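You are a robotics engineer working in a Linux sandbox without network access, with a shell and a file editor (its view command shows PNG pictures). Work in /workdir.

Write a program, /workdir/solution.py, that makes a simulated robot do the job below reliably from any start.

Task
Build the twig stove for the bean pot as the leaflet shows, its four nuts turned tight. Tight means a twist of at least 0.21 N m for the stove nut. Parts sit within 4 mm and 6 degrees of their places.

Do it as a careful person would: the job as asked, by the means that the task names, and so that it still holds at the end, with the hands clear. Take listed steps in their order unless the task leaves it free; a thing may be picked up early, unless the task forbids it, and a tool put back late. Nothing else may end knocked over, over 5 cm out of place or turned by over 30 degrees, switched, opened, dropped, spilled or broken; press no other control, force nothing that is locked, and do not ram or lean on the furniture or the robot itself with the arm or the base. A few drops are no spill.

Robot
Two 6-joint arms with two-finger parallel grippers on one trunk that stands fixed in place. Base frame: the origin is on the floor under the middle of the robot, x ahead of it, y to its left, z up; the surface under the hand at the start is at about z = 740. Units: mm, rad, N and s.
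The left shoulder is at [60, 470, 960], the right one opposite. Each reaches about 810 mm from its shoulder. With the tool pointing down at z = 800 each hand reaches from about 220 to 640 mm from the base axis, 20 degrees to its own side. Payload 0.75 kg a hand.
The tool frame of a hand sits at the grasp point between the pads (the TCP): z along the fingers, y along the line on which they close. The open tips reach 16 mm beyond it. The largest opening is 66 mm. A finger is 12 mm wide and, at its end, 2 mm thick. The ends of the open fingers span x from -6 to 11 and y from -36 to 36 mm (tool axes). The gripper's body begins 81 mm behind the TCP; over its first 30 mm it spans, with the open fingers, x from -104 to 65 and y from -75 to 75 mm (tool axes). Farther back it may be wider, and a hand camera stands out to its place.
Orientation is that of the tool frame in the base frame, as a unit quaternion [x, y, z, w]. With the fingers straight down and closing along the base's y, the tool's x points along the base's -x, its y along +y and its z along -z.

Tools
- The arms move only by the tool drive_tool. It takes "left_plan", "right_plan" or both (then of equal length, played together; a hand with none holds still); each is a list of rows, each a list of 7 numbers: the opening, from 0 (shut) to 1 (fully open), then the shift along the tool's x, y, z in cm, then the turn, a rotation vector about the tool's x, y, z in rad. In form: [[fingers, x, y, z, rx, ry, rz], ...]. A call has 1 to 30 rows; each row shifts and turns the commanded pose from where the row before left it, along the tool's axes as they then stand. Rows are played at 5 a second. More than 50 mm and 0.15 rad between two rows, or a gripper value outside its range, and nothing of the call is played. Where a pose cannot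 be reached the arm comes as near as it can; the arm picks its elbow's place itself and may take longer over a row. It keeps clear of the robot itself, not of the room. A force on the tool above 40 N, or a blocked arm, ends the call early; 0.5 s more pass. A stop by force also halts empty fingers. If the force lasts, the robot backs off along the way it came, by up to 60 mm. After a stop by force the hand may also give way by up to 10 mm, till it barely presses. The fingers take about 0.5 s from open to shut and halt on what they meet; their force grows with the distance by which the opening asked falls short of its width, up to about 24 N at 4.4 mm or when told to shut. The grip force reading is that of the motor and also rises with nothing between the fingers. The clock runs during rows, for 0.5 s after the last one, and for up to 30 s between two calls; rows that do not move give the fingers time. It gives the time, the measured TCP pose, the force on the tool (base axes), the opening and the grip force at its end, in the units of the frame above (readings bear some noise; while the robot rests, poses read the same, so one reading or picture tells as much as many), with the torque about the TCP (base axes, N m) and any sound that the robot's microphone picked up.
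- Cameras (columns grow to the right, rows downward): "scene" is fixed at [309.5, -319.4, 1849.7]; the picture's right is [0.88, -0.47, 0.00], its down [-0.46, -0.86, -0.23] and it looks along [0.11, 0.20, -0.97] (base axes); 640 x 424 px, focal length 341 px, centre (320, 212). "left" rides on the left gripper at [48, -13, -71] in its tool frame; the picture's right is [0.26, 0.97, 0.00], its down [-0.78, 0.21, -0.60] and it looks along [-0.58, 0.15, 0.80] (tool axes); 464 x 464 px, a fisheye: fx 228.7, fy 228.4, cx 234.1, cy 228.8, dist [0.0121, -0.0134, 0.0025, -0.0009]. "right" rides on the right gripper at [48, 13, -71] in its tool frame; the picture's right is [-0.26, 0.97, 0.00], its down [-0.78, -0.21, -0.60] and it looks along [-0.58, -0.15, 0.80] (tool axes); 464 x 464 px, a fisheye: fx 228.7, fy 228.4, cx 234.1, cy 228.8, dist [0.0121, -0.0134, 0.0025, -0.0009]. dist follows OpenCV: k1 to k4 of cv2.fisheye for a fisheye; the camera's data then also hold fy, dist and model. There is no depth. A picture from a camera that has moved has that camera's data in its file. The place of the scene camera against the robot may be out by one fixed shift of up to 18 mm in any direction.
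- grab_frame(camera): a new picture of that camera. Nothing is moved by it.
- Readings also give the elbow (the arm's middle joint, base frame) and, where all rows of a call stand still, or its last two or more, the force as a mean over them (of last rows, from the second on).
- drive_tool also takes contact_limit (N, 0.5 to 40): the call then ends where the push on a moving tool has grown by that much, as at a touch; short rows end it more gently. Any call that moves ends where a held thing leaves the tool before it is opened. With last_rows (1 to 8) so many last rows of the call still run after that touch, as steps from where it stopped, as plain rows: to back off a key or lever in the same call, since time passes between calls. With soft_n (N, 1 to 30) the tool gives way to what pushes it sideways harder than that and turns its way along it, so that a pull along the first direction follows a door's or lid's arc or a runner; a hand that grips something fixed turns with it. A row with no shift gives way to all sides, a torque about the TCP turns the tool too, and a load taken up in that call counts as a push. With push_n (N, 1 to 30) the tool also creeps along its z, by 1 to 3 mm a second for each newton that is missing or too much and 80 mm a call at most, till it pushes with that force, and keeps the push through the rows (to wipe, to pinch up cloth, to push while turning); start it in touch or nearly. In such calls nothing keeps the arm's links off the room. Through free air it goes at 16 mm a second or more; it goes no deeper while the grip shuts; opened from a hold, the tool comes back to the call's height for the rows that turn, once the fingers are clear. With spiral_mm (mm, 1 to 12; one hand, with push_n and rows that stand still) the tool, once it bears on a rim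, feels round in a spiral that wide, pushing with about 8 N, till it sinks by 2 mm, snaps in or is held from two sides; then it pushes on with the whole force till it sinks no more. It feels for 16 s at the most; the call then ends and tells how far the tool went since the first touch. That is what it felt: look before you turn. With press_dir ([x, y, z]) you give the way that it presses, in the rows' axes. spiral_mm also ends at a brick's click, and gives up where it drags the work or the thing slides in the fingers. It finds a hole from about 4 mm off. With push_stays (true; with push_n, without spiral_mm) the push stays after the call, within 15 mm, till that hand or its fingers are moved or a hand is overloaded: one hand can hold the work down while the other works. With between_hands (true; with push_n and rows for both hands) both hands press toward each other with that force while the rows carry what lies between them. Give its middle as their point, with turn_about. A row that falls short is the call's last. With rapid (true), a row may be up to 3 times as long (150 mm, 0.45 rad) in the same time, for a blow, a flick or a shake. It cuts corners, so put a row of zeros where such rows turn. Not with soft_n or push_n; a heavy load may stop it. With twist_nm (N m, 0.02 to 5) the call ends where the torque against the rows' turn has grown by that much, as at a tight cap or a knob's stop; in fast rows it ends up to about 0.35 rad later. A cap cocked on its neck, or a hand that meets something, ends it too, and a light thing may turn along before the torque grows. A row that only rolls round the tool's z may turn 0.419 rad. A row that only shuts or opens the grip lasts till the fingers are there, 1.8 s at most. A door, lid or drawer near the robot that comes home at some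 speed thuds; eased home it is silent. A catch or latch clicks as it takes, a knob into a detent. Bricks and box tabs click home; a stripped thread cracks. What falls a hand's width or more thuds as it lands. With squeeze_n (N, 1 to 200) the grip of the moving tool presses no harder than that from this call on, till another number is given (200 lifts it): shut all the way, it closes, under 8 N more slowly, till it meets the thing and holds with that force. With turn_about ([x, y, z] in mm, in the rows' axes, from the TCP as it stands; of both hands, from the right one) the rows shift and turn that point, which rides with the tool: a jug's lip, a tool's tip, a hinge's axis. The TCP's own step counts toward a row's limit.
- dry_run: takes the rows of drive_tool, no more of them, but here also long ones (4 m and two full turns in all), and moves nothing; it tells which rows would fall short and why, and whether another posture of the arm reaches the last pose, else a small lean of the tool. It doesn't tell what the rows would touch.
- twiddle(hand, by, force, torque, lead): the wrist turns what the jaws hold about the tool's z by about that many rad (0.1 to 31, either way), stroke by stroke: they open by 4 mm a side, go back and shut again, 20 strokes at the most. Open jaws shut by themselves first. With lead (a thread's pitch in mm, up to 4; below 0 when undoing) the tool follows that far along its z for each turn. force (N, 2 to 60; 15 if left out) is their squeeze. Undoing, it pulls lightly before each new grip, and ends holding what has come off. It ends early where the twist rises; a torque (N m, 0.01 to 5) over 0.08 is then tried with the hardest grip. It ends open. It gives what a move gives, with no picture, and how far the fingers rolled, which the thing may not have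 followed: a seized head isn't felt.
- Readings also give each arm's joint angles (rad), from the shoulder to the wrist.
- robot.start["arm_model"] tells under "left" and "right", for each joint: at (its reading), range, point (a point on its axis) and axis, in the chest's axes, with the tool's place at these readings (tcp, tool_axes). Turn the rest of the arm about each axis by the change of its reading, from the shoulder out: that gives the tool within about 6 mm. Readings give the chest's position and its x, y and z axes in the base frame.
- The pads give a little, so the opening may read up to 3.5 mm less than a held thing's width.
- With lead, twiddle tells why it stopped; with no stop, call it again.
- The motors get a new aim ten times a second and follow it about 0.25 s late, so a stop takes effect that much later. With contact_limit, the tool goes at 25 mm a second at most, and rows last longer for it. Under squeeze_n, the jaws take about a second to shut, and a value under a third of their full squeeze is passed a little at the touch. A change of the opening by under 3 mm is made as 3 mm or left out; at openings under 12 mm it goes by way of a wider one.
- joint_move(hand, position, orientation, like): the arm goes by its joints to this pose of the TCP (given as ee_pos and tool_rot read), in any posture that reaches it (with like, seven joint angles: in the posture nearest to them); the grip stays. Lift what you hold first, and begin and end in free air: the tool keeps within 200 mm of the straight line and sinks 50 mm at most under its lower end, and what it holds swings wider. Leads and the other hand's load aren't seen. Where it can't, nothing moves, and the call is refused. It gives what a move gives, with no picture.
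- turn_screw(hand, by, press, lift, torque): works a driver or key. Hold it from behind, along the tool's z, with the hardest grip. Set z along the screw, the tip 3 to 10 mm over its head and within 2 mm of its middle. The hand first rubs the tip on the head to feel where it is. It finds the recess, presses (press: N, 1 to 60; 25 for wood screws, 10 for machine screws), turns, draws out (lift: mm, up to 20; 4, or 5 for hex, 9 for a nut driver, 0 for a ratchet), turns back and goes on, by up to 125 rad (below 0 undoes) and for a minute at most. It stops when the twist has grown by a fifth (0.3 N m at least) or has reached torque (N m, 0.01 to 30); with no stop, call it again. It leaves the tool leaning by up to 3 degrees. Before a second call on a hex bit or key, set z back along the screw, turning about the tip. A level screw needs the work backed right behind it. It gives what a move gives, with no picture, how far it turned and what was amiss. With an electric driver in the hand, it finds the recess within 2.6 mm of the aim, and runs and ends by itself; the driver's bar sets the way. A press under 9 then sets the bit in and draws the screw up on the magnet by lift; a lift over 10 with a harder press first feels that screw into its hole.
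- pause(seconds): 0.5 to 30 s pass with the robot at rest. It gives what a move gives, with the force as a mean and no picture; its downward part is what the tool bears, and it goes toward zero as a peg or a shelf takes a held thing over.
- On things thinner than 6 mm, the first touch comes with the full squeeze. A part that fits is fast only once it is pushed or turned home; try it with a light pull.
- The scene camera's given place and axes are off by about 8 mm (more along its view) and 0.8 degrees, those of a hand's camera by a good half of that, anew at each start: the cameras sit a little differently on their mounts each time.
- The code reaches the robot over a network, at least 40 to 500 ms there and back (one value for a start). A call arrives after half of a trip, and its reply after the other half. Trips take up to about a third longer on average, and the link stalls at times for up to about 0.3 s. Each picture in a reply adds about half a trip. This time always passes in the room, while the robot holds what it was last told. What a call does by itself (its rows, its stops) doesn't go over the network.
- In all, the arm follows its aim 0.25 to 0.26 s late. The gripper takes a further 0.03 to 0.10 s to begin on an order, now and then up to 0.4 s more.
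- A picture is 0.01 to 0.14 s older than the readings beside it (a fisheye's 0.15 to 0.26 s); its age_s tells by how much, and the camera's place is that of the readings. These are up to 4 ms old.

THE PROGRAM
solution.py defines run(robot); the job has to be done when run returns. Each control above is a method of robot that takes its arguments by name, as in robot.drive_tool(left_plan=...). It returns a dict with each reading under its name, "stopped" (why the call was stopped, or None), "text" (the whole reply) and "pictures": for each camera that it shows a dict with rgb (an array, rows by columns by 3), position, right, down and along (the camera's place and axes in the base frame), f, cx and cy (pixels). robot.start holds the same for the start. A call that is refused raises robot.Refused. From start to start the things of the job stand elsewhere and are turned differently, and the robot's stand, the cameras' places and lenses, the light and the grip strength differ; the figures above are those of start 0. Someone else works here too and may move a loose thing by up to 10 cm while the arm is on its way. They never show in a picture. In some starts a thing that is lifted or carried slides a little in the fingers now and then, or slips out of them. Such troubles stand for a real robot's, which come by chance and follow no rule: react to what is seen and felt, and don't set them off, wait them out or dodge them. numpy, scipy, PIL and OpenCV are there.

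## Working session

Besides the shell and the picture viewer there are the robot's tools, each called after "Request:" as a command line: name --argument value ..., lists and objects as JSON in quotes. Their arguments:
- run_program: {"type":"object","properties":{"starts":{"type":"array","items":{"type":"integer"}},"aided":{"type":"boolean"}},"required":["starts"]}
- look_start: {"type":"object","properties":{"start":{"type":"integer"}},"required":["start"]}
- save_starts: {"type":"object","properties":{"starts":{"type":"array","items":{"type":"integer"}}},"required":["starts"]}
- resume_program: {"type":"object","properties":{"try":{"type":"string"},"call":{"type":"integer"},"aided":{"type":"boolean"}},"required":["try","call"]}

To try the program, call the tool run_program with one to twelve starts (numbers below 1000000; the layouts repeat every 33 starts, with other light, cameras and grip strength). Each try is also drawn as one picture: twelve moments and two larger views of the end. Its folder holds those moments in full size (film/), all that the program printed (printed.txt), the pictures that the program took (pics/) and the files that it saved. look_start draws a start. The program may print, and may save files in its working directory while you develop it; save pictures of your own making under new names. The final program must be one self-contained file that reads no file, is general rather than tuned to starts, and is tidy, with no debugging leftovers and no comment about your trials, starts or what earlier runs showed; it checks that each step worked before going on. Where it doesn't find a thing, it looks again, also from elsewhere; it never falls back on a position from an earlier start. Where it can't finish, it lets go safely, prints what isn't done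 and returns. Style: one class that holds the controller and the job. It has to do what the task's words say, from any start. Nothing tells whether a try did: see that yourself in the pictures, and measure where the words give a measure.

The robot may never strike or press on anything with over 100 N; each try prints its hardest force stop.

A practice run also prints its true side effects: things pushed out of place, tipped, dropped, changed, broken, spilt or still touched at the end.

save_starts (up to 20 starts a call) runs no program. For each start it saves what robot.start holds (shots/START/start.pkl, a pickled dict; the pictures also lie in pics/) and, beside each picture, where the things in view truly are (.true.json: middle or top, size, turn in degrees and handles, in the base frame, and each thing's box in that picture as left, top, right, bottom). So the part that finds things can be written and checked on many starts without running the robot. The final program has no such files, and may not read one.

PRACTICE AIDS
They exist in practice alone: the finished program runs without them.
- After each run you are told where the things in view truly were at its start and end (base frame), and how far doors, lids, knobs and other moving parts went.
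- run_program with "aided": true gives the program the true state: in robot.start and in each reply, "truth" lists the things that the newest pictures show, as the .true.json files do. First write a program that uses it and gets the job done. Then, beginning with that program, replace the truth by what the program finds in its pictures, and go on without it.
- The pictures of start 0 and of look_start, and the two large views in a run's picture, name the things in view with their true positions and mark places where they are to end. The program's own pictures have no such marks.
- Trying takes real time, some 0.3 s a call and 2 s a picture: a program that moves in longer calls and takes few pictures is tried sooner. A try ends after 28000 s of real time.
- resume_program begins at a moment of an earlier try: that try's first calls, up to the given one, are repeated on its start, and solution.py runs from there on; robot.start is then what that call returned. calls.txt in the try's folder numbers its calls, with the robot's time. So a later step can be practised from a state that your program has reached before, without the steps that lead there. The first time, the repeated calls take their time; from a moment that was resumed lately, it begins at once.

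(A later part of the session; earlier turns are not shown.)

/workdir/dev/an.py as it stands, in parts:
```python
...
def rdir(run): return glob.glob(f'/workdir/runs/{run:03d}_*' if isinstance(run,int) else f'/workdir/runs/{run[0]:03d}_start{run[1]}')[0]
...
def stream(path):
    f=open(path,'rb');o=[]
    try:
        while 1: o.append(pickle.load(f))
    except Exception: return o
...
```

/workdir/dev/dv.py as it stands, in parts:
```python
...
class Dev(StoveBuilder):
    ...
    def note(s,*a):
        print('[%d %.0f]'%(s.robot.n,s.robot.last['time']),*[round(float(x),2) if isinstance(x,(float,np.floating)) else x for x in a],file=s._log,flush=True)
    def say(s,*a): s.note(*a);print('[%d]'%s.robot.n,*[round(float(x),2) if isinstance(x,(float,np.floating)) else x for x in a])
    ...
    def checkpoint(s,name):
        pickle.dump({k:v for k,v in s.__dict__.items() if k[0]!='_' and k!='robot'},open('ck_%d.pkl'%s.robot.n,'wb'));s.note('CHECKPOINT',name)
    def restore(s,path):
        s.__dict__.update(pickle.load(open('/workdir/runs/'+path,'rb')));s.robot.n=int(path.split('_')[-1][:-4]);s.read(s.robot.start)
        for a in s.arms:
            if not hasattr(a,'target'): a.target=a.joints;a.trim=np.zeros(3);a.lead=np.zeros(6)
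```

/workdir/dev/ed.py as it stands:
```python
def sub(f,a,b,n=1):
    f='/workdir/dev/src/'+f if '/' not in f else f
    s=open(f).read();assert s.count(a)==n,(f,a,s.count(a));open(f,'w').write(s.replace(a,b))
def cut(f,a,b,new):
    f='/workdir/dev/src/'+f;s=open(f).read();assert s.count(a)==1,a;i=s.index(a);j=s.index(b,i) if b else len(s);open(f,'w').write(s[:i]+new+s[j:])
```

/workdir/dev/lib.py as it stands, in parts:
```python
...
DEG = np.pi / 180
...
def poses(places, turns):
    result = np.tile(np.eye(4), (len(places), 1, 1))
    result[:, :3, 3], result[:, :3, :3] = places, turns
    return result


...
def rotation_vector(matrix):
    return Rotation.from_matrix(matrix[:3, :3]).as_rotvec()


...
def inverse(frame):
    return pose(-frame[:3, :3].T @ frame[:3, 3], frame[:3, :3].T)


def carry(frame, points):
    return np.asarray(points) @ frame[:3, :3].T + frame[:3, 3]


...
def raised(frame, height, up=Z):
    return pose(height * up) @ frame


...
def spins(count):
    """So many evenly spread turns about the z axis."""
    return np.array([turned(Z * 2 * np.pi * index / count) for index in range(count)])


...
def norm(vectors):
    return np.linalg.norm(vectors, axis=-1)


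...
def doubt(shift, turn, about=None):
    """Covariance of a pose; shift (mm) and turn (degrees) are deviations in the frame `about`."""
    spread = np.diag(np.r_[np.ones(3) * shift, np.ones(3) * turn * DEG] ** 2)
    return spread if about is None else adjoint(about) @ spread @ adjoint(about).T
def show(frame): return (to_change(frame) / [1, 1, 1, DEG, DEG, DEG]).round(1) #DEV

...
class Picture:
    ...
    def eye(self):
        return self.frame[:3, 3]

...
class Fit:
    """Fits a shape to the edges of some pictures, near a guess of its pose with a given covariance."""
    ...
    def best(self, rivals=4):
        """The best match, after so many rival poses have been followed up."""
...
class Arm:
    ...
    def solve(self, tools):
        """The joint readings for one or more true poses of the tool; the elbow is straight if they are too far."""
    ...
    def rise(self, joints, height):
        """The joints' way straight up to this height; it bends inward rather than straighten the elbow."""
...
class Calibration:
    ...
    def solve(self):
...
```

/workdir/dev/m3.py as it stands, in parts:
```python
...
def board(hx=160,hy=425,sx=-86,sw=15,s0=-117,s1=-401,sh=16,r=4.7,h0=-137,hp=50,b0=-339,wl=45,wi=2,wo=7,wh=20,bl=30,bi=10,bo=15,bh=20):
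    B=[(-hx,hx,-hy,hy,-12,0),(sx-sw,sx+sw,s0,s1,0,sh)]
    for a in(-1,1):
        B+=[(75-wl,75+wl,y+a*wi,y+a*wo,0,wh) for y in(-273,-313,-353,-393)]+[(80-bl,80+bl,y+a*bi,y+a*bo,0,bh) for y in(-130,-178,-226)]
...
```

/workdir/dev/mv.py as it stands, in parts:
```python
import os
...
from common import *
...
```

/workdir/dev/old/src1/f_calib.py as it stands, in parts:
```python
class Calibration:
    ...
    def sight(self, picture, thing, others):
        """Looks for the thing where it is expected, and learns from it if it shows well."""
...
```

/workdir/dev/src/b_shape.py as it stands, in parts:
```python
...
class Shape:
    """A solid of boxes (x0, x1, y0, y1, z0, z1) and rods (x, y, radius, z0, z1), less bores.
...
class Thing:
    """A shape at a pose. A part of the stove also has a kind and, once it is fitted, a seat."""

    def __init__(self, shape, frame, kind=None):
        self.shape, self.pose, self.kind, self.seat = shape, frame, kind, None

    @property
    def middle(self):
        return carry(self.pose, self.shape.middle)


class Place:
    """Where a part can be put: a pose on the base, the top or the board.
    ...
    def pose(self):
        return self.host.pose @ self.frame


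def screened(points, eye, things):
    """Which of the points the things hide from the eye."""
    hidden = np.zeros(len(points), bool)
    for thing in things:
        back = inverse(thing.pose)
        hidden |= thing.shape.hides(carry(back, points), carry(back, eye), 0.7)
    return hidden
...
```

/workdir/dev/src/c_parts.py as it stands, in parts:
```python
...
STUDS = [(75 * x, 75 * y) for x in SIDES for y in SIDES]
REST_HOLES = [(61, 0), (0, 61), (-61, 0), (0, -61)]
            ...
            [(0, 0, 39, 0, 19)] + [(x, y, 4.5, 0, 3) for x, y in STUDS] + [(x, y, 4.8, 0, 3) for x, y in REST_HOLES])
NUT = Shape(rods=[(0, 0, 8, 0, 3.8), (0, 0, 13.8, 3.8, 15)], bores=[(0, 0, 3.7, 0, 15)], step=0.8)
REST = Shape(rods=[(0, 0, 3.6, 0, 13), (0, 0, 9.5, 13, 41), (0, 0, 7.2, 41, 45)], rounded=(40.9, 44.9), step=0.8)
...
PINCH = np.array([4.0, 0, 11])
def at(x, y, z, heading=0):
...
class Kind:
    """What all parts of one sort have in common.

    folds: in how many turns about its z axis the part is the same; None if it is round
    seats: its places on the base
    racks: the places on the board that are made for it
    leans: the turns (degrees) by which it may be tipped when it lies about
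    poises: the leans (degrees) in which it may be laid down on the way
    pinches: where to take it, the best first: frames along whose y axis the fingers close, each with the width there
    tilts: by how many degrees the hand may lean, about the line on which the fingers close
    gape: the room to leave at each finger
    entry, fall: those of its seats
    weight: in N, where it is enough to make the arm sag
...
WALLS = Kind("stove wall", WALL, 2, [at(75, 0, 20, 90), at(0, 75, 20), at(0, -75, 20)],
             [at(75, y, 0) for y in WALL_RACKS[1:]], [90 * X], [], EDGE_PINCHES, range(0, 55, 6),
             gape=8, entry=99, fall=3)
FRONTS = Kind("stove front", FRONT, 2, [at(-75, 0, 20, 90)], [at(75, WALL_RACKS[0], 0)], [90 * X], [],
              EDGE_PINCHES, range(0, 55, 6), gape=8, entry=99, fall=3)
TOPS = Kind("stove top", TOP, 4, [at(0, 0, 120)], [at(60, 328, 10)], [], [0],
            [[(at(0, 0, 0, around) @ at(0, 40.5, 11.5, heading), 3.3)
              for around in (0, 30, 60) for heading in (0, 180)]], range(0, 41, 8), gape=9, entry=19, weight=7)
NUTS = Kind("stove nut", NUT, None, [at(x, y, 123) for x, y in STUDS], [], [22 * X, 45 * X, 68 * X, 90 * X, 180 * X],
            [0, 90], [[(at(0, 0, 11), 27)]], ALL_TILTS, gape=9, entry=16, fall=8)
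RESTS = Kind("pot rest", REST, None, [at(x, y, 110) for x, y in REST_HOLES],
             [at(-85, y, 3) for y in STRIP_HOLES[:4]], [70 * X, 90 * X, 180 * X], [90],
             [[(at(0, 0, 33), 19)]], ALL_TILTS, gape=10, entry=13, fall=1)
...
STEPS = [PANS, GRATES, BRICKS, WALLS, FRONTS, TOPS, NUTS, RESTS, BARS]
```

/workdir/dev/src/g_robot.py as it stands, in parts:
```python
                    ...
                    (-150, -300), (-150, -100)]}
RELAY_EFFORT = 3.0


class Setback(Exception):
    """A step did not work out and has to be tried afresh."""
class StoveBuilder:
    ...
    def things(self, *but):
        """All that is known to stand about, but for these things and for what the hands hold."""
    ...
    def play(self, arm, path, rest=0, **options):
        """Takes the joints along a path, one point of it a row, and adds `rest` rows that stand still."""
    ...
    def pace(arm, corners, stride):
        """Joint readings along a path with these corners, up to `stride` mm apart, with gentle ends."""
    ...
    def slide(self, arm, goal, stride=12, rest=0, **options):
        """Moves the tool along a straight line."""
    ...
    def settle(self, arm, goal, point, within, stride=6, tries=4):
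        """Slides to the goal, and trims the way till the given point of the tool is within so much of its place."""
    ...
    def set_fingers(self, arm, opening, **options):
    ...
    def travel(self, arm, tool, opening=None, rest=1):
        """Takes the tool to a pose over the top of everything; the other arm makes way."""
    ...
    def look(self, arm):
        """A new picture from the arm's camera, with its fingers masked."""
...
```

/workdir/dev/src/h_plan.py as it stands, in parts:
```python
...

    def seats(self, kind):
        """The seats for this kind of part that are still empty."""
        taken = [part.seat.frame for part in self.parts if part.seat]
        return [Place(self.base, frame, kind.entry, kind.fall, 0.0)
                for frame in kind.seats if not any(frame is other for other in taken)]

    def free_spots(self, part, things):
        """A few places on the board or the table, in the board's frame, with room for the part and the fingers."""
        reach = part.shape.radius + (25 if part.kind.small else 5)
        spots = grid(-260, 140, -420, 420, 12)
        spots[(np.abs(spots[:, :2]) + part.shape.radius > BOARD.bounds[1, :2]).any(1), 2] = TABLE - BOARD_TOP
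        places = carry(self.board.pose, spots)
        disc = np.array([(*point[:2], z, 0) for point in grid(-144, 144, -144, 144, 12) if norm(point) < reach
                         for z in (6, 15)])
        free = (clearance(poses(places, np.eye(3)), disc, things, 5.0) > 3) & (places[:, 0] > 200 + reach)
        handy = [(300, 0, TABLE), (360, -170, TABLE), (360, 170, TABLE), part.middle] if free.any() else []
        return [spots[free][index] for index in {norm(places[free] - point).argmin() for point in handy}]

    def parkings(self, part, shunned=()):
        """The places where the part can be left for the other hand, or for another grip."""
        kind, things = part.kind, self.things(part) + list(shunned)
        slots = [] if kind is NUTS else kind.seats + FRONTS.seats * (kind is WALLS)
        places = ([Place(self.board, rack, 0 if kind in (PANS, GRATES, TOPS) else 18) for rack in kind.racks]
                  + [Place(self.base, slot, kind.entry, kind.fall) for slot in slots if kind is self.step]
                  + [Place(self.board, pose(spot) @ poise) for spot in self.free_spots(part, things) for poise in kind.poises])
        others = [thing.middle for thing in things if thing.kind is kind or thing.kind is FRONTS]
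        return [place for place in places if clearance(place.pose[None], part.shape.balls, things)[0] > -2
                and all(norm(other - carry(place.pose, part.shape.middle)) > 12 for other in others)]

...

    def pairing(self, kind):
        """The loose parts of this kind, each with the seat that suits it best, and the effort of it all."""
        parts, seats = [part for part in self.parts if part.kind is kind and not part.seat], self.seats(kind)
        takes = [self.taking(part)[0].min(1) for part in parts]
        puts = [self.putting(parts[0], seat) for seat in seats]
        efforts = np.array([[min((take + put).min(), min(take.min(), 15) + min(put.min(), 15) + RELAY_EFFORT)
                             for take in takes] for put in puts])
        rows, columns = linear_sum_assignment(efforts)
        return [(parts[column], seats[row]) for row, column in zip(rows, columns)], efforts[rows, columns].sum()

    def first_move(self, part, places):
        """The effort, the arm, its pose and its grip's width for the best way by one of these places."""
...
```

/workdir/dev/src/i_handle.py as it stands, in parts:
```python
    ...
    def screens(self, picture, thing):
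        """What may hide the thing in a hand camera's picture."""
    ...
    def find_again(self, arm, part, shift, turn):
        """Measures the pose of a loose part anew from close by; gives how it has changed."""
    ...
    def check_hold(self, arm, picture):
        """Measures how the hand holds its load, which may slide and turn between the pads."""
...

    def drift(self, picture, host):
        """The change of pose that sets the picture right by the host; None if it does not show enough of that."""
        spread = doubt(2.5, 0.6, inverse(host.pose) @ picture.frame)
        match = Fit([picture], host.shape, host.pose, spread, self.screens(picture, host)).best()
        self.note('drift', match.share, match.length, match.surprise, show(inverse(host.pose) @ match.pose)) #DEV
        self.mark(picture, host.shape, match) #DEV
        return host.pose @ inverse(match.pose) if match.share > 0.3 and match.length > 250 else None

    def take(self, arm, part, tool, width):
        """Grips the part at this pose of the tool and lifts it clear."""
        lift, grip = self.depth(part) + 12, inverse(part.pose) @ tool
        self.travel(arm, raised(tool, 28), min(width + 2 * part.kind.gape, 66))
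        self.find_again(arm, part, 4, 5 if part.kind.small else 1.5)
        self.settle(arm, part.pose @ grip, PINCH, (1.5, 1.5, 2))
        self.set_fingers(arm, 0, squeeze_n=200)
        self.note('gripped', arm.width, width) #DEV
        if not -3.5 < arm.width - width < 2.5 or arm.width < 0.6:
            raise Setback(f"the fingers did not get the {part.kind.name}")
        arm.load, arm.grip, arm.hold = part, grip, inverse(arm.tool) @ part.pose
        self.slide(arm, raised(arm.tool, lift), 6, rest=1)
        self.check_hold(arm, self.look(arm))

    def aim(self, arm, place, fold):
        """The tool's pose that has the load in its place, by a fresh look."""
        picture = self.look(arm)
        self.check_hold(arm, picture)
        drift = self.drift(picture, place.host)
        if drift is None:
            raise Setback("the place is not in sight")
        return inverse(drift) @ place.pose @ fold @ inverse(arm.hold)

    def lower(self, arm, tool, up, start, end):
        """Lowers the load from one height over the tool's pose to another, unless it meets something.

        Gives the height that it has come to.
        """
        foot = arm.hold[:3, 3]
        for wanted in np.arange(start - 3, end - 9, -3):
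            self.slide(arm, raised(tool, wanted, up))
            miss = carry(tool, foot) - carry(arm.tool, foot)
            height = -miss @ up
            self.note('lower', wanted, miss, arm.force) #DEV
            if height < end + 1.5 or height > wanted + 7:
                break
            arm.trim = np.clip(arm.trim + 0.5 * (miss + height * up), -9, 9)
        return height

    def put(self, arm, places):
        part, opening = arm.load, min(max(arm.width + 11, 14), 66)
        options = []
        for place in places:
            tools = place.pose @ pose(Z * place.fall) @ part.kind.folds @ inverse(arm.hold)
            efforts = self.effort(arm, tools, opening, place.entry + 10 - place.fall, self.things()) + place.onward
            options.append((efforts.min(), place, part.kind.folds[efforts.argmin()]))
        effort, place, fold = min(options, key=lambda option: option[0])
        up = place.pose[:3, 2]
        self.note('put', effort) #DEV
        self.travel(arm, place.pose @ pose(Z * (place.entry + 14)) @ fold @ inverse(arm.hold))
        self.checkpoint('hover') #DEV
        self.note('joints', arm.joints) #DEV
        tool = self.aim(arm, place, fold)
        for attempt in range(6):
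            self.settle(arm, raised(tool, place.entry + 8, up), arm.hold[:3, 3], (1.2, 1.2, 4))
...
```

View /workdir/view/a.png

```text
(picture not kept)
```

```bash
cd /workdir/dev; cat > /tmp/e.py <<'E'
from an import *
np.set_printoptions(precision=3,suppress=True,linewidth=200)
mv={n:x for n,x in stream(rdir(32)+'/moves.pkl')}
for r in stream(rdir(32)+'/replies.pkl'):
    if 'left_ft_force' in r[3]: print(r[0],r[3]['time'],list(r[2])[0],r[3]['left_ee_pos'],r[3]['left_ft_force'],((mv[r[0]][0][1]-mv[r[0]][0][0])*1000).round())
E
python - < /tmp/e.py
```

```text
304 488.4 left_plan [404.2, 283.0, 806.2] [0.5, -0.7, 3.4] [ 1. 13. -8. -6.  3.  4.]
306 491.1 left_plan [405.8, 283.8, 782.1] [0.6, -1.6, 5.2] [-1.  2.  1. -7.  2.  3.]
307 492.1 left_plan [405.9, 284.7, 782.1] [-1.3, 0.3, 8.3] [ -2.   2.   4.   2.   1. -11.]
308 494.2 left_plan [404.1, 286.0, 797.5] [5.3, -4.8, -14.4] [-2. 43.  6. -6. -4. 12.]
310 499.6 right_plan [404.4, 286.2, 798.3] [3.9, -3.9, -12.3] [-1. 41.  7. -5. -4. 12.]
311 505.5 left_plan [457.9, -19.9, 927.0] [0.6, 0.0, -3.2] [ 3. 19.  9. -2. 10. 14.]
313 507.5 left_plan [457.4, -20.2, 920.4] [-0.1, -1.6, -2.8] [-2. 18. 12. -5.  7. 20.]
315 514.5 right_plan [457.5, -19.6, 917.9] [-0.8, 1.8, -5.2] [-1. 21. 15. -5.  6. 20.]
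317 520.4 right_plan [457.5, -19.4, 916.2] [-1.7, 2.5, -5.1] [-1. 23. 15. -5.  6. 20.]
319 525.6 right_plan [457.6, -19.0, 915.1] [-1.9, 3.4, -5.9] [-0. 24. 17. -5.  5. 20.]
321 527.4 right_plan [457.6, -19.0, 914.7] [-2.3, 2.5, -6.2] [-0. 25. 17. -5.  5. 20.]
```

```bash
cd /workdir/dev; grep seated ../runs/030_start36/log.txt; python v.py 30 276 -276 303
```

```text
[85 159] seated fire grate 0.78 [-0.6 -0.3  0.6 -0.1  0.2  0. ]
[110 198] seated fire brick 0.83 [ 0.7  0.7 -1.   0.5 -0.6 -0.2]
[138 242] seated fire brick 0.89 [ 0.1  0.4 -1.3  0.1 -0.7 -0.1]
[162 275] seated fire brick 0.9 [ 0.2 -0.1 -0.5 -0.3  0.1 -0.2]
[211 338] seated stove wall 0.9 [ -0.  -16.   -3.4  -7.4  -0.3  -0.1]
[249 396] seated stove wall 0.92 [  0.3 -12.    3.6  -7.1   1.6   0.3]
[276 440] seated stove wall 0.89 [-0.9 -8.7  6.7 -5.4  0.7 -0. ]
[303 483] seated stove front 0.74 [-1.5 -0.3  2.8 -0.   1.3 -0.1]
```

View /workdir/view/a.png

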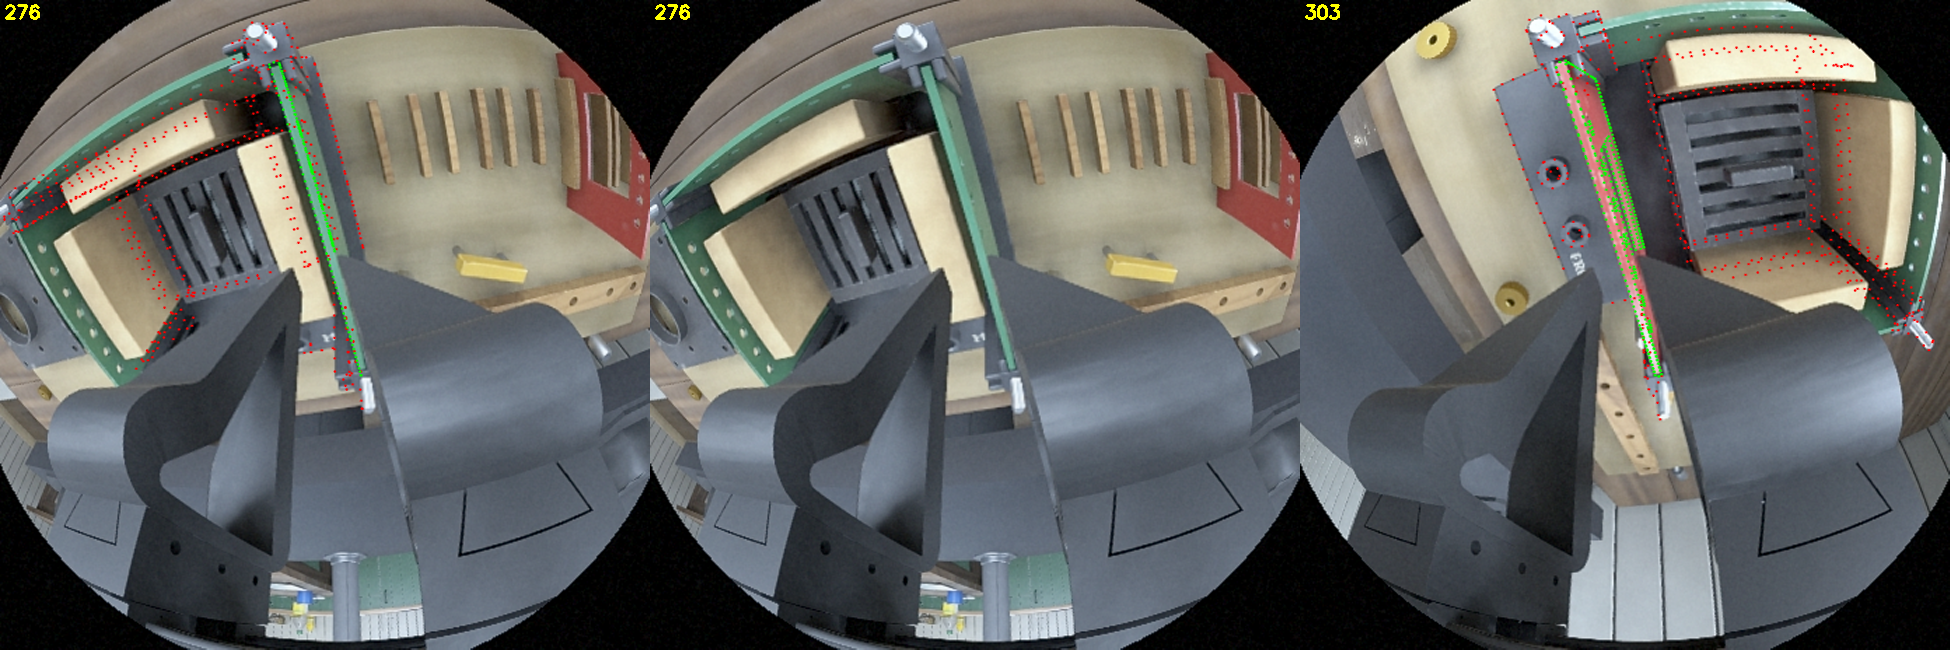

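```bash
cd /workdir/dev; cat > /tmp/e.py <<'E'
from ed import sub,cut
sub('c_parts.py','[at(x, y, 123) for x, y in STUDS]','[at(x, y, 3) for x, y in STUDS]')
sub('c_parts.py','[at(x, y, 110) for x, y in REST_HOLES]','[at(x, y, -10) for x, y in REST_HOLES]')
sub('c_parts.py','seats: its places on the base','seats: its places on the base; those of the nuts and the rests are on the top')
sub('c_parts.py','NUT = Shape(','STUD = Shape(rods=[(0, 0, 3, 0, 16)], rounded=(-1, 2), step=0.6)\nNUT = Shape(')
sub('b_shape.py','''A part of the stove also has a kind and, once it is fitted, a seat."""''','''A part of the stove also has a kind."""''')
sub('b_shape.py','self.kind, self.seat = shape, frame, kind, None','self.kind, self.fitted = shape, frame, kind, False')
sub('b_shape.py','''        return self.host.pose @ self.frame
''','''        return self.host.pose @ self.frame

    @property
    def up(self):
        return self.host.pose[:3, 2]

    def over(self, frames, height):
        return raised(frames, height, self.up)
''')
cut('h_plan.py','    def seats(self','    def free_spots','''    def seats(self, kind):
        host = next(part for part in self.parts if part.kind is TOPS) if kind in (NUTS, RESTS) else self.base
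        return [Place(host, frame, kind.entry, kind.fall, 0.0) for frame in kind.seats]

    def loose(self, kind):
        return [part for part in self.parts if part.kind is kind and not part.fitted]

''')
sub('h_plan.py','''        slots = [] if kind is NUTS else kind.seats + FRONTS.seats * (kind is WALLS)
''','''        slots = self.seats(kind) + self.seats(FRONTS) * (kind is WALLS) if kind is self.step is not NUTS else []
''')
sub('h_plan.py','[Place(self.base, slot, kind.entry, kind.fall) for slot in slots if kind is self.step]','[Place(slot.host, slot.frame, kind.entry, kind.fall) for slot in slots]')
cut('h_plan.py','    def pairing(self','        takes =','''    def pairing(self, parts, seats):
        """Like parts, each with the seat that suits it best, and the effort of it all."""
''')
cut('i_handle.py','    def drift(self','    def take(self','''    def sight(self, picture, place):
        """The pose of the place as the picture shows it, by its host or, if that is hidden, by the board."""
        host = place.host.pose
        for mark in (place.host, self.board):
            spread = doubt(2.5, 0.6, inverse(mark.pose) @ picture.frame)
            match = Fit([picture], mark.shape, mark.pose, spread, self.screens(picture, mark)).best()
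            self.note('drift', match.share, match.length, match.surprise, show(inverse(mark.pose) @ match.pose)) #DEV
            self.mark(picture, mark.shape, match) #DEV
            if match.length > 300:
                if match.share > 0.4:
                    host = match.pose @ inverse(mark.pose) @ host
                elif mark is not self.board:
                    raise Setback("the stove is not where it was")
                break
        if self.step is NUTS and place.host is not self.board:
            others = [thing for thing in self.screens(picture, self.base) if thing is not place.host]
            match = Fit([picture], STUD, host @ place.frame, doubt((1.2, 1.2, 0.2), 0.1), others).best()
            self.note('stud', match.share, match.length, match.surprise, show(inverse(host) @ match.pose)) #DEV
            self.mark(picture, STUD, match) #DEV
            if match.share > 0.55 and match.length > 35:
                place.frame = inverse(host) @ match.pose
        return host @ place.frame

''')
cut('i_handle.py','    def aim(self',None,'''    def aim(self, arm, place, fold):
        """The tool's pose that has the load in its place, by a fresh look."""
        picture = self.look(arm)
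        self.check_hold(arm, picture)
        return self.sight(picture, place) @ fold @ inverse(arm.hold)

    @staticmethod
    def astray(arm, place, tool):
        """How far the load's foot is above its place, at the most, and how far it is beside it."""
        (x0, y0, z0), (x1, y1, _) = arm.load.shape.bounds
        foot = carry(arm.hold, [(0, 0, 0)] if arm.load.kind.round else list(itertools.product((x0, x1), (y0, y1), [z0])))
        misses = carry(arm.tool, foot) - carry(tool, foot)
        return (misses @ place.up).max(), norm(np.cross(misses, place.up)).max()

    def lower(self, arm, place, tool, start, end):
        """Lowers the load from one height over its place to another; if it meets something, rubs it round on that."""
        foot = arm.hold[:3, 3]
        for wanted in np.arange(start - 3, end - 9, -3):
            self.slide(arm, place.over(tool, wanted))
            miss = carry(tool, foot) - carry(arm.tool, foot)
            height = -miss @ place.up
            self.note('lower', wanted, miss, arm.force) #DEV
            if height < end + 1.5:
                return
            if height > wanted + 6:
                break
            arm.trim = np.clip(arm.trim + 0.5 * (miss + height * place.up), -9, 9)
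        shares = np.linspace(0, 1, 28)
        spiral = np.interp(shares, (0, 0.75, 1), (1, 4, 0)) * np.exp(7j * np.pi * shares)
        shifts = poses(np.c_[spiral.real, spiral.imag, 0 * shares] + arm.trim, np.eye(3))
        self.play(arm, arm.solve(shifts @ place.over(tool, height - 6)), rest=1)
        self.note('rubbed', carry(tool, foot) - carry(arm.tool, foot), arm.force) #DEV

    def insert(self, arm, place, fold):
        """Brings the load down into its place."""
        tool, inside = self.aim(arm, place, fold), max(place.entry - 9, place.fall)
        for attempt in range(5):
            self.settle(arm, place.over(tool, place.entry + 8), arm.hold[:3, 3], (1.2, 1.2, 4))
            tool = self.aim(arm, place, fold)
            self.lower(arm, place, tool, place.entry + 8, inside)
            tool = self.aim(arm, place, fold)
            height, aside = self.astray(arm, place, tool)
            self.note('in', attempt, height, aside, rotation_vector(tool @ inverse(arm.tool)) / DEG) #DEV
            if place.fall + 2.5 < height < place.entry - 3:
                self.slide(arm, place.over(tool, place.fall + 3), 5)
                self.lower(arm, place, tool, place.fall + 3, place.fall)
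                tool = self.aim(arm, place, fold)
                height, aside = self.astray(arm, place, tool)
                self.note('down', attempt, height, aside, rotation_vector(tool @ inverse(arm.tool)) / DEG) #DEV
            if height < place.fall + 4.5 and aside < 5:
                self.say('inserted', arm.load.kind.name, attempt, height, aside) #DEV
                return
        raise Setback(f"the {arm.load.kind.name} does not go into its place")

    def let_go(self, arm):
        """Opens the fingers a little and draws them up."""
        arm.load = None
        self.set_fingers(arm, min(max(arm.width + 11, 14), 66), squeeze_n=200)
        self.play(arm, self.pace(arm, arm.rise(arm.target, arm.tool[2, 3] + 35), 8), rest=1)

    def put(self, arm, places):
        """Puts the load in the best of these places, and checks that it stays there; gives that place."""
        part, options = arm.load, []
        for place in places:
            tools = place.over(place.pose, place.fall) @ part.kind.folds @ inverse(arm.hold)
            efforts = self.effort(arm, tools, min(arm.width + 10, 66), place.entry + 10 - place.fall, self.things())
            options.append((efforts.min() + place.onward, place, part.kind.folds[efforts.argmin()]))
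        effort, place, fold = min(options, key=lambda option: option[0])
        self.note('put', effort) #DEV
        if np.isinf(effort):
            raise Setback(f"the {part.kind.name} can't be put down as it is held")
        self.travel(arm, place.over(place.pose, place.entry + 14) @ fold @ inverse(arm.hold))
        self.checkpoint('hover') #DEV
        self.note('joints', arm.joints) #DEV
        self.insert(arm, place, fold)
        self.let_go(arm)
        part.pose = place.pose
        picture = self.look(arm)
        spread = doubt(1.5, 3 if part.kind.small else 0.5, pose(part.shape.middle))
        guess = place.over(self.sight(picture, place), 0.8 * place.fall * (part.kind is NUTS))
        match = Fit([picture], part.shape, guess, spread, self.screens(picture, part)).best()
        self.mark(picture, part.shape, match) #DEV
        self.say('seated', part.kind.name, match.share, match.surprise, show(inverse(guess) @ match.pose)) #DEV
        if match.share < 0.35 or match.surprise > 30:
            raise Setback(f"the {part.kind.name} did not stay where it was put")
        return place

    # ---- turning the nuts

    def stroke(self, seat):
        """The arm and the tool's poses for the best clockwise stroke about the stud of this seat."""
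        options = []
        for arm, grip in itertools.product(self.arms, NUTS.grips[NUTS.grips[:, 2, 2] < -0.7]):
            tools = seat.over(seat.pose, 2) @ spins(36)[::-1] @ grip
            efforts = self.effort(arm, tools.copy(), 42, 30, self.things(*self.loose(NUTS)))
            for count in (4, 5, 7, 10, 14):
                arcs = (np.arange(36)[:, None] + np.arange(count)) % 36
                arc = arcs[efforts[arcs].max(1).argmin()]
                options.append((efforts[arc].max() + 6 * (1 + grip[2, 2]) + 8 / count, arm, tools[arc]))
        effort, arm, tools = min(options, key=lambda option: option[0])
        self.say('stroke', effort, arm.side, len(tools), np.arccos(-tools[0, 2, 2]) / DEG) #DEV
        if np.isinf(effort):
            raise Setback("no hand can turn the nut")
        return arm, tools

    def tighten(self, nut, seat):
        """Runs the nut down with a light grip that slips when it bites, then turns it on till the twist is enough."""
        arm, tools = self.stroke(seat)
        self.travel(arm, seat.over(tools[0], 30), 42)
        tools = self.sight(self.look(arm), seat) @ inverse(seat.pose) @ tools
        bites = False
        for _ in range(int(150 / (len(tools) - 1)) + 3):
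            self.settle(arm, tools[0], PINCH, (2, 2, 2.5))
            path = arm.solve(pose(arm.trim) @ tools)
            self.set_fingers(arm, 0, squeeze_n=200 if bites else 10)
            if not 22 < arm.width < 31:
                raise Setback("the fingers did not get the nut on its stud")
            self.note('nut gripped', arm.width, arm.twist, arm.force) #DEV
            if bites:
                for joints in np.linspace(path[:-1], path[1:], 4, axis=1)[:, 1:].reshape(-1, 6):
                    self.play(arm, [joints], rest=2)
                    self.note('twist', arm.twist, arm.joints[5], arm.force) #DEV
                    if arm.twist > TIGHT:
                        self.say('tight', _, arm.twist) #DEV
                        self.let_go(arm)
                        return
            else:
                self.play(arm, self.pace(arm, path, 35), rest=2)
            self.note('stroked', arm.twist, arm.width, arm.force, carry(tools[-1], PINCH) - carry(arm.tool, PINCH)) #DEV
            bites = arm.twist > 0.11
            self.set_fingers(arm, 42, rest=1)
            self.play(arm, self.pace(arm, path[::-1], 45))
        raise Setback("the nut does not get tight")

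''')
sub('g_robot.py','RELAY_EFFORT = 3.0','RELAY_EFFORT = 3.0\nTIGHT = 0.35')
E
python - < /tmp/e.py; sh build.sh; cat > ../solution.py <<'E'
import sys
sys.path.insert(0,'/workdir/dev')
from dv import *
def run(robot):
    b=Dev(robot);b.restore('030_start36/ck_303.pkl')
    for p in b.parts:
        p.fitted=bool(p.seat)
        if p.seat: p.pose=p.seat.pose
    for k in STEPS[5:]:
        b.step=k
        for p,s in b.pairing(b.loose(k),b.seats(k))[0]:
            c,a,t,w=b.first_move(p,[s]);b.say(k.name,c,a.side)
            b.take(a,p,t,w);b.put(a,[s]);b.checkpoint('put '+k.name)
            if k is NUTS:
                b.tighten(p,s);b.find_again([x for x in b.arms if norm(x.tool[:3,3]-p.middle)<80][0],p,2,2);p.pose=s.pose
            p.fitted=True;b.checkpoint('fitted')
E
```

```text
(no output)
```

Request:
resume_program --try "030_start36" --call 303 --aided true

```text
start 36: the program crashed; ended at 807 s after 130 calls; force stops 0; side effects: none; picture: runs/033_start36/film.png
truly, at the start (base frame, mm): stove base middle [419.0, -58.0, 821.0], turned -90.0 degrees; ash pan middle [477.0, 107.0, 763.0], turned -90.0 degrees; fire grate middle [352.0, 107.0, 766.0], turned -90.0 degrees; fire brick middle [462.0, -188.0, 795.0], turned 0.0 degrees; fire brick middle [462.0, -236.0, 795.0], turned 0.0 degrees; fire brick middle [462.0, -284.0, 795.0], turned 0.0 degrees; stove wall middle [457.0, -451.0, 801.0], turned 0.0 degrees; stove wall middle [457.0, -411.0, 801.0], turned 0.0 degrees; stove wall middle [457.0, -371.0, 801.0], turned 0.0 degrees; stove front middle [457.0, -331.0, 801.0], turned 0.0 degrees; stove top middle [442.0, 270.0, 771.0], turned -90.0 degrees; pot rest middle [355.0, -171.0, 774.0], turned 176.0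 degrees; pot rest middle [338.0, -506.0, 749.0], turned -170.0 degrees; pot rest middle [215.0, -172.0, 762.0], turned 117.0 degrees; pot rest middle [215.0, -409.0, 762.0], turned 107.0 degrees; twig bar middle [360.0, -240.0, 770.0], turned -109.0 degrees
truly, at the end (base frame, mm): stove base middle [419.0, -58.0, 821.0], turned -90.0 degrees; ash pan middle [442.0, -59.0, 783.0], turned -90.0 degrees; fire grate middle [442.0, -58.0, 801.0], turned -90.0 degrees; fire brick middle [501.0, -58.0, 815.0], turned 90.0 degrees; fire brick middle [443.0, 1.0, 815.0], turned 180.0 degrees; fire brick middle [443.0, -116.0, 815.0], turned 0.0 degrees; stove wall middle [442.0, 18.0, 821.0], turned -180.0 degrees; stove wall middle [442.0, -132.0, 821.0], turned -180.0 degrees; stove front middle [367.0, -58.0, 821.0], turned -90.0 degrees; stove top middle [442.0, -57.0, 881.0], turned -180.0 degrees; pot rest middle [355.0, -171.0, 774.0], turned 176.0 degrees; pot rest middle [338.0, -506.0, 749.0], turned -170.0 degrees; pot rest middle [215.0, -172.0, 762.0], turned 117.0 degrees; pot rest middle [215.0, -409.0, 762.0], turned 107.0 degrees; twig bar middle [360.0, -240.0, 770.0], turned -109.0 degrees; stove nut middle [295.0, 396.0, 747.0], turned 34.0 degrees
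[303] stove top 0.38 left
[329] inserted stove top 0 -0.38 0.85
[332] seated stove top 0.76 0.6 [-0.4 -0.4 -0.3  0.3 -0.1 -0. ]
[332] stove nut 0.19 right
[355] inserted stove nut 0 9.31 0.04
[358] seated stove nut 0.83 1.55 [-1.8 -0.1  0.1  1.1  0.   0.1]
[358] stroke 0.6 right 14 0.08
Traceback (most recent call last):
  File "solution.py", line 15, in run
    b.tighten(p,s);b.find_again([x for x in b.arms if norm(x.tool[:3,3]-p.middle)<80][0],p,2,2);p.pose=s.pose
    ~~~~~~~~~^^^^^
  File "/workdir/dev/lib.py", line 1687, in tighten
    raise Setback("the nut does not get tight")
lib.Setback: the nut does not get tight
```

```bash
cd /workdir/dev; cut -c1-200 ../runs/033_start36/log.txt | sed -n '8,200p'; python v.py 33 336 344 347 355 358 360
```

```text
[310 495] put 0.22
[312 506] CHECKPOINT hover
[312 506] joints [-0.94  0.8   0.84  0.19  1.12  2.58]
[313 506] hold 3.4 0.8 1880 0.5 [-0.7 -0.3 -0.5  1.3  0.3  3.2]
[313 506] drift 0.0 0.0 0.0 [0. 0. 0. 0. 0. 0.]
[313 506] drift 0.78 1315.69 1.44 [ 1.3  1.   1.  -0.2  0.1  0.1]
[314 508] settle [-1.37 -0.46 -1.72]
[315 509] settle [-0.93 -0.89  0.11]
[316 510] settle [-0.15 -0.24  0.52]
[317 510] hold 3.4 0.82 1875 0.38 [-0.7 -0.2 -0.5  1.4  0.3  3.2]
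[317 510] drift 0.0 0.0 0.0 [0. 0. 0. 0. 0. 0.]
[317 510] drift 0.77 1466.1 1.25 [ 1.3 -1.9  1.2  0.1 -0.1  0.1]
[318 511] lower 24 [  1.26  -2.03 -25.15] [-9.7 14.  -7.4]
[319 512] lower 21 [ -0.14   0.45 -22.54] [-9.7 14.  -6.4]
[320 512] lower 18 [ -0.2    1.18 -18.95] [ 0.5 -1.8 -2.5]
[321 513] lower 15 [  0.04   0.33 -16.29] [ 4.2 -4.6 -0.5]
[322 514] lower 12 [  0.65   0.05 -12.6 ] [ 4.6 -7.1  4.1]
[323 515] lower 9 [  0.65   0.05 -12.51] [ 1.1 -2.4  4.4]
[324 516] lower 6 [  0.54   0.22 -12.37] [ 1.1 -2.4  9. ]
[325 522] rubbed [-0.36 -1.1  -6.74] [ 7.4 -8.7 -6.7]
[326 522] hold 2.9 0.76 1731 0.66 [-1.8 -0.2  0.   2.1  0.7  1.6]
[326 522] drift 0.0 0.0 0.0 [0. 0. 0. 0. 0. 0.]
[326 522] drift 0.78 1383.37 0.45 [ 1.  -0.9  1.3 -0.1  0.   0.1]
[326 522] in 0 8.02 1.98 [-0.47  0.89 -0.41]
[328 525] lower 0 [ 0.5  -1.19  0.95] [-0.6  1.7 -5.5]
[329 525] hold 2.9 0.78 1758 0.37 [-1.8 -0.2  0.1  1.9  0.6  1.1]
[329 525] drift 0.0 0.0 0.0 [0. 0. 0. 0. 0. 0.]
[329 525] drift 0.77 1273.15 0.73 [ 1.2  0.1  1.2 -0.1  0.2  0. ]
[329 525] down 0 -0.38 0.85 [-0.07  0.09 -0.05]
[329 525] inserted stove top 0 -0.38 0.85
[332 529] drift 0.0 0.0 0.0 [0. 0. 0. 0. 0. 0.]
[332 529] drift 0.76 2096.53 0.67 [ 1.2  0.4  0.8 -0.2 -0.   0.1]
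[332 529] seated stove top 0.76 0.6 [-0.4 -0.4 -0.3  0.3 -0.1 -0. ]
[332 529] CHECKPOINT put stove top
[332 529] CHECKPOINT fitted
[332 529] stove nut 0.19 right
[334 534] again stove nut 0.75 326.0 0.62 [ 1.5  1.6  0.5 -1.9 -1.5  0.5]
[335 536] settle [-0.99  1.72  3.63]
[336 537] settle [0.04 1.28 2.87]
[337 538] settle [ 0.15  0.59 -0.36]
[338 540] gripped 26.9 27
[340 542] hold 26.9 0.81 272 1.99 [ 0.2 -0.2  0.7  1.   0.  -0. ]
[340 542] put 0.0
[344 560] CHECKPOINT hover
[344 560] joints [ 0.82  0.41  1.47  0.02  1.28 -0.12]
[345 560] hold 26.9 0.86 276 0.91 [ 0.3 -0.2  0.5  0.6 -0.2 -0. ]
[345 560] drift 0.75 949.16 0.51 [ 0.6  0.7 -0.1  0.  -0.2  0.3]
[345 560] stud 0.0 0.0 0.0 [-75. -75.   3.   0.   0.   0.]
[346 562] settle [1.08 2.77 3.46]
[347 562] settle [0.96 1.04 1.45]
[348 563] settle [-0.21 -0.23  0.15]
[349 563] hold 26.9 0.83 272 0.52 [ 0.3 -0.2  0.5  0.4 -0.2 -0. ]
[349 563] drift 0.73 997.11 0.21 [-0.1  0.7  0.3  0.  -0.1  0.3]
[349 563] stud 0.0 0.0 0.0 [-75. -75.   3.   0.   0.   0.]
[350 564] lower 21 [ -0.32   0.74 -20.53] [0.5 2.1 2.1]
[351 565] lower 18 [  0.07   0.61 -18.42] [1.8 0.2 2.4]
[352 566] lower 15 [ -0.44  -0.2  -15.12] [ 0.4 -0.4  6.6]
[353 567] lower 12 [ -0.13  -0.21 -12.22] [ 0.4 -0.1  2.8]
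[354 568] lower 9 [-0.13  0.05 -9.42] [ 0.7 -1.2  3.7]
[355 568] hold 26.9 0.82 278 0.29 [ 0.4 -0.2  0.3  0.2  0.7 -0. ]
[355 568] drift 0.7 908.34 0.15 [ 0.   0.4  0.5 -0.  -0.   0.2]
[355 568] stud 0.0 0.0 0.0 [-75. -75.   3.   0.   0.   0.]
[355 568] in 0 9.31 0.04 [ 0.93 -0.78 -0.25]
[355 568] inserted stove nut 0 9.31 0.04
[358 572] drift 0.74 1142.96 0.2 [-0.3  0.3  0.3 -0.1 -0.1  0.2]
[358 572] stud 0.65 40.0 1.67 [-73.5 -75.2   3.    0.   -0.   -0. ]
[358 572] seated stove nut 0.83 1.55 [-1.8 -0.1  0.1  1.1  0.   0.1]
[358 572] CHECKPOINT put stove nut
[358 572] stroke 0.6 right 14 0.08
[360 577] drift 0.82 1437.07 0.63 [ 0.7  0.7  0.7 -0.1 -0.4  0.1]
[360 577] stud 0.7 34.0 7.8 [-76.7 -74.5   3.1  -0.   -0.   -0. ]
[361 580] settle [2.02 1.32 3.28]
[362 581] settle [ 0.03 -0.04  0.66]
[363 583] nut gripped 26.9 0.02 [-4.5 -5.4  1.4]
[364 589] stroked -0.01 26.2 [-10.1  -8.3   3. ] [3.34 1.84 0.67]
[367 597] settle [-1.52  1.15  0.64]
[368 599] nut gripped 27.5 0.03 [ 1.5  3.7 -1.3]
[369 605] stroked -0.03 26.4 [-7.2 -6.3  0.1] [ 1.51 -0.26  0.16]
[372 613] settle [-2.15  0.97 -0.69]
[373 614] settle [-0.95  0.25 -0.89]
[374 616] nut gripped 27.5 -0.03 [ 1.6  2.  -1.4]
[375 622] stroked 0.02 27.5 [-9.2 -7.8  1.3] [ 2.24  0.52 -0.93]
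[378 630] settle [ 0.28 -0.67  0.22]
[379 632] nut gripped 26.6 0.03 [ 0.1  2.1 -0.4]
[380 638] stroked -0.02 26.4 [ -9.5 -10.    3.5] [ 1.75 -0.08 -0.14]
[383 646] settle [-0.31 -0.32 -0.27]
[384 648] nut gripped 27.5 -0.01 [7.1 8.1 0. ]
[385 654] stroked -0.02 27.5 [-4.  -4.6  2.2] [ 1.93 -0.11 -0.53]
[388 662] settle [-0.23 -0.85 -0.38]
[389 664] nut gripped 26.4 -0.01 [ 4.8  6.  -0.2]
[390 670] stroked -0.06 26.4 [-10.3 -11.1   3.1] [ 2.77  0.94 -0.24]
[393 678] settle [ 0.38 -1.26 -0.38]
[394 680] nut gripped 27.5 -0.07 [4.2 5.4 0. ]
[395 686] stroked -0.03 27.5 [-7.3 -7.3  2.1] [ 1.84  0.21 -1.03]
[398 694] settle [-0.32 -1.24 -0.58]
[399 696] nut gripped 26.6 -0.01 [3.7 5.4 0.3]
[400 702] stroked -0.03 26.4 [ -9.4 -10.8   2.8] [ 1.88  0.14 -0.64]
[403 710] settle [-0.61 -0.82 -0.17]
[404 712] nut gripped 27.5 -0.01 [4.  4.9 0.2]
[405 718] stroked -0.03 27.4 [-7.  -6.7  2.9] [ 1.33 -0.31  0.07]
[408 726] settle [ 0.58 -1.54 -0.08]
[409 728] nut gripped 26.6 -0.01 [3.1 4.  0.4]
[410 734] stroked -0.0 26.4 [-9.  -8.5  3.9] [ 2.07  0.5  -0.73]
[413 742] settle [-0.13 -1.55  0.01]
[414 744] nut gripped 27.5 -0.06 [6.1 7.7 0.6]
[415 750] stroked -0.05 27.5 [-4.7 -5.1  4. ] [ 1.31 -0.62 -0.13]
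[418 758] settle [-0.13 -1.96  0.21]
[419 760] nut gripped 26.4 -0.06 [4.5 4.7 0.1]
[420 766] stroked -0.02 26.4 [-9.  -9.2  2.3] [2.06 0.4  0.27]
[423 774] settle [ 0.8  -2.24  0.13]
[424 775] settle [-0.01 -0.94  0.53]
[425 777] nut gripped 27.5 -0.01 [7.5 7.5 0. ]
[426 784] stroked -0.02 27.5 [-7.9 -7.2  1.2] [ 1.75 -0.25  0.08]
[429 791] settle [-0.54 -0.63  0.62]
[430 793] nut gripped 26.4 -0.0 [ 5.9  7.6 -0.2]
[431 800] stroked 0.02 26.4 [-7.2 -8.1  2.9] [ 1.97  0.08 -0.03]Traceback (most recent call last):
  File "/workdir/dev/v.py", line 6, in <module>
    p=look(r,abs(n));p.rgb=np.uint8(255*(p.rgb/255.)**.75);im=up(p.rgb,f)
  File "/workdir/dev/an.py", line 6, in look
    d=pickle.load(open(rdir(run)+'/looks/%04d.pkl'%n,'rb'));p=Picture(d['data']);a=Arm(d['side']);a.errors=d['errors'];a.mount=d['mount'];a.joints=d['joints'];a.width=d['width']
                  ~~~~^^^^^^^^^^^^^^^^^^^^^^^^^^^^^^^^^^^^
FileNotFoundError: [Errno 2] No such file or directory: '/workdir/runs/033_start36/looks/0336.pkl'
```

```bash
cd /workdir/dev; python v.py 33 334 345 349 355 358 360; ls ../runs/033_start36/film; sed -n '364,368p' ../runs/033_start36/calls.txt | cut -c1-300
```

```text
00_483s.png
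01_509s.png
02_536s.png
03_565s.png
04_596s.png
05_629s.png
06_629s.png
07_662s.png
08_702s.png
09_741s.png
10_784s.png
11_807s.png
364 589.0 s drive_tool
365 591.1 s drive_tool
366 596.0 s drive_tool
367 596.9 s drive_tool
368 598.7 s drive_tool
```

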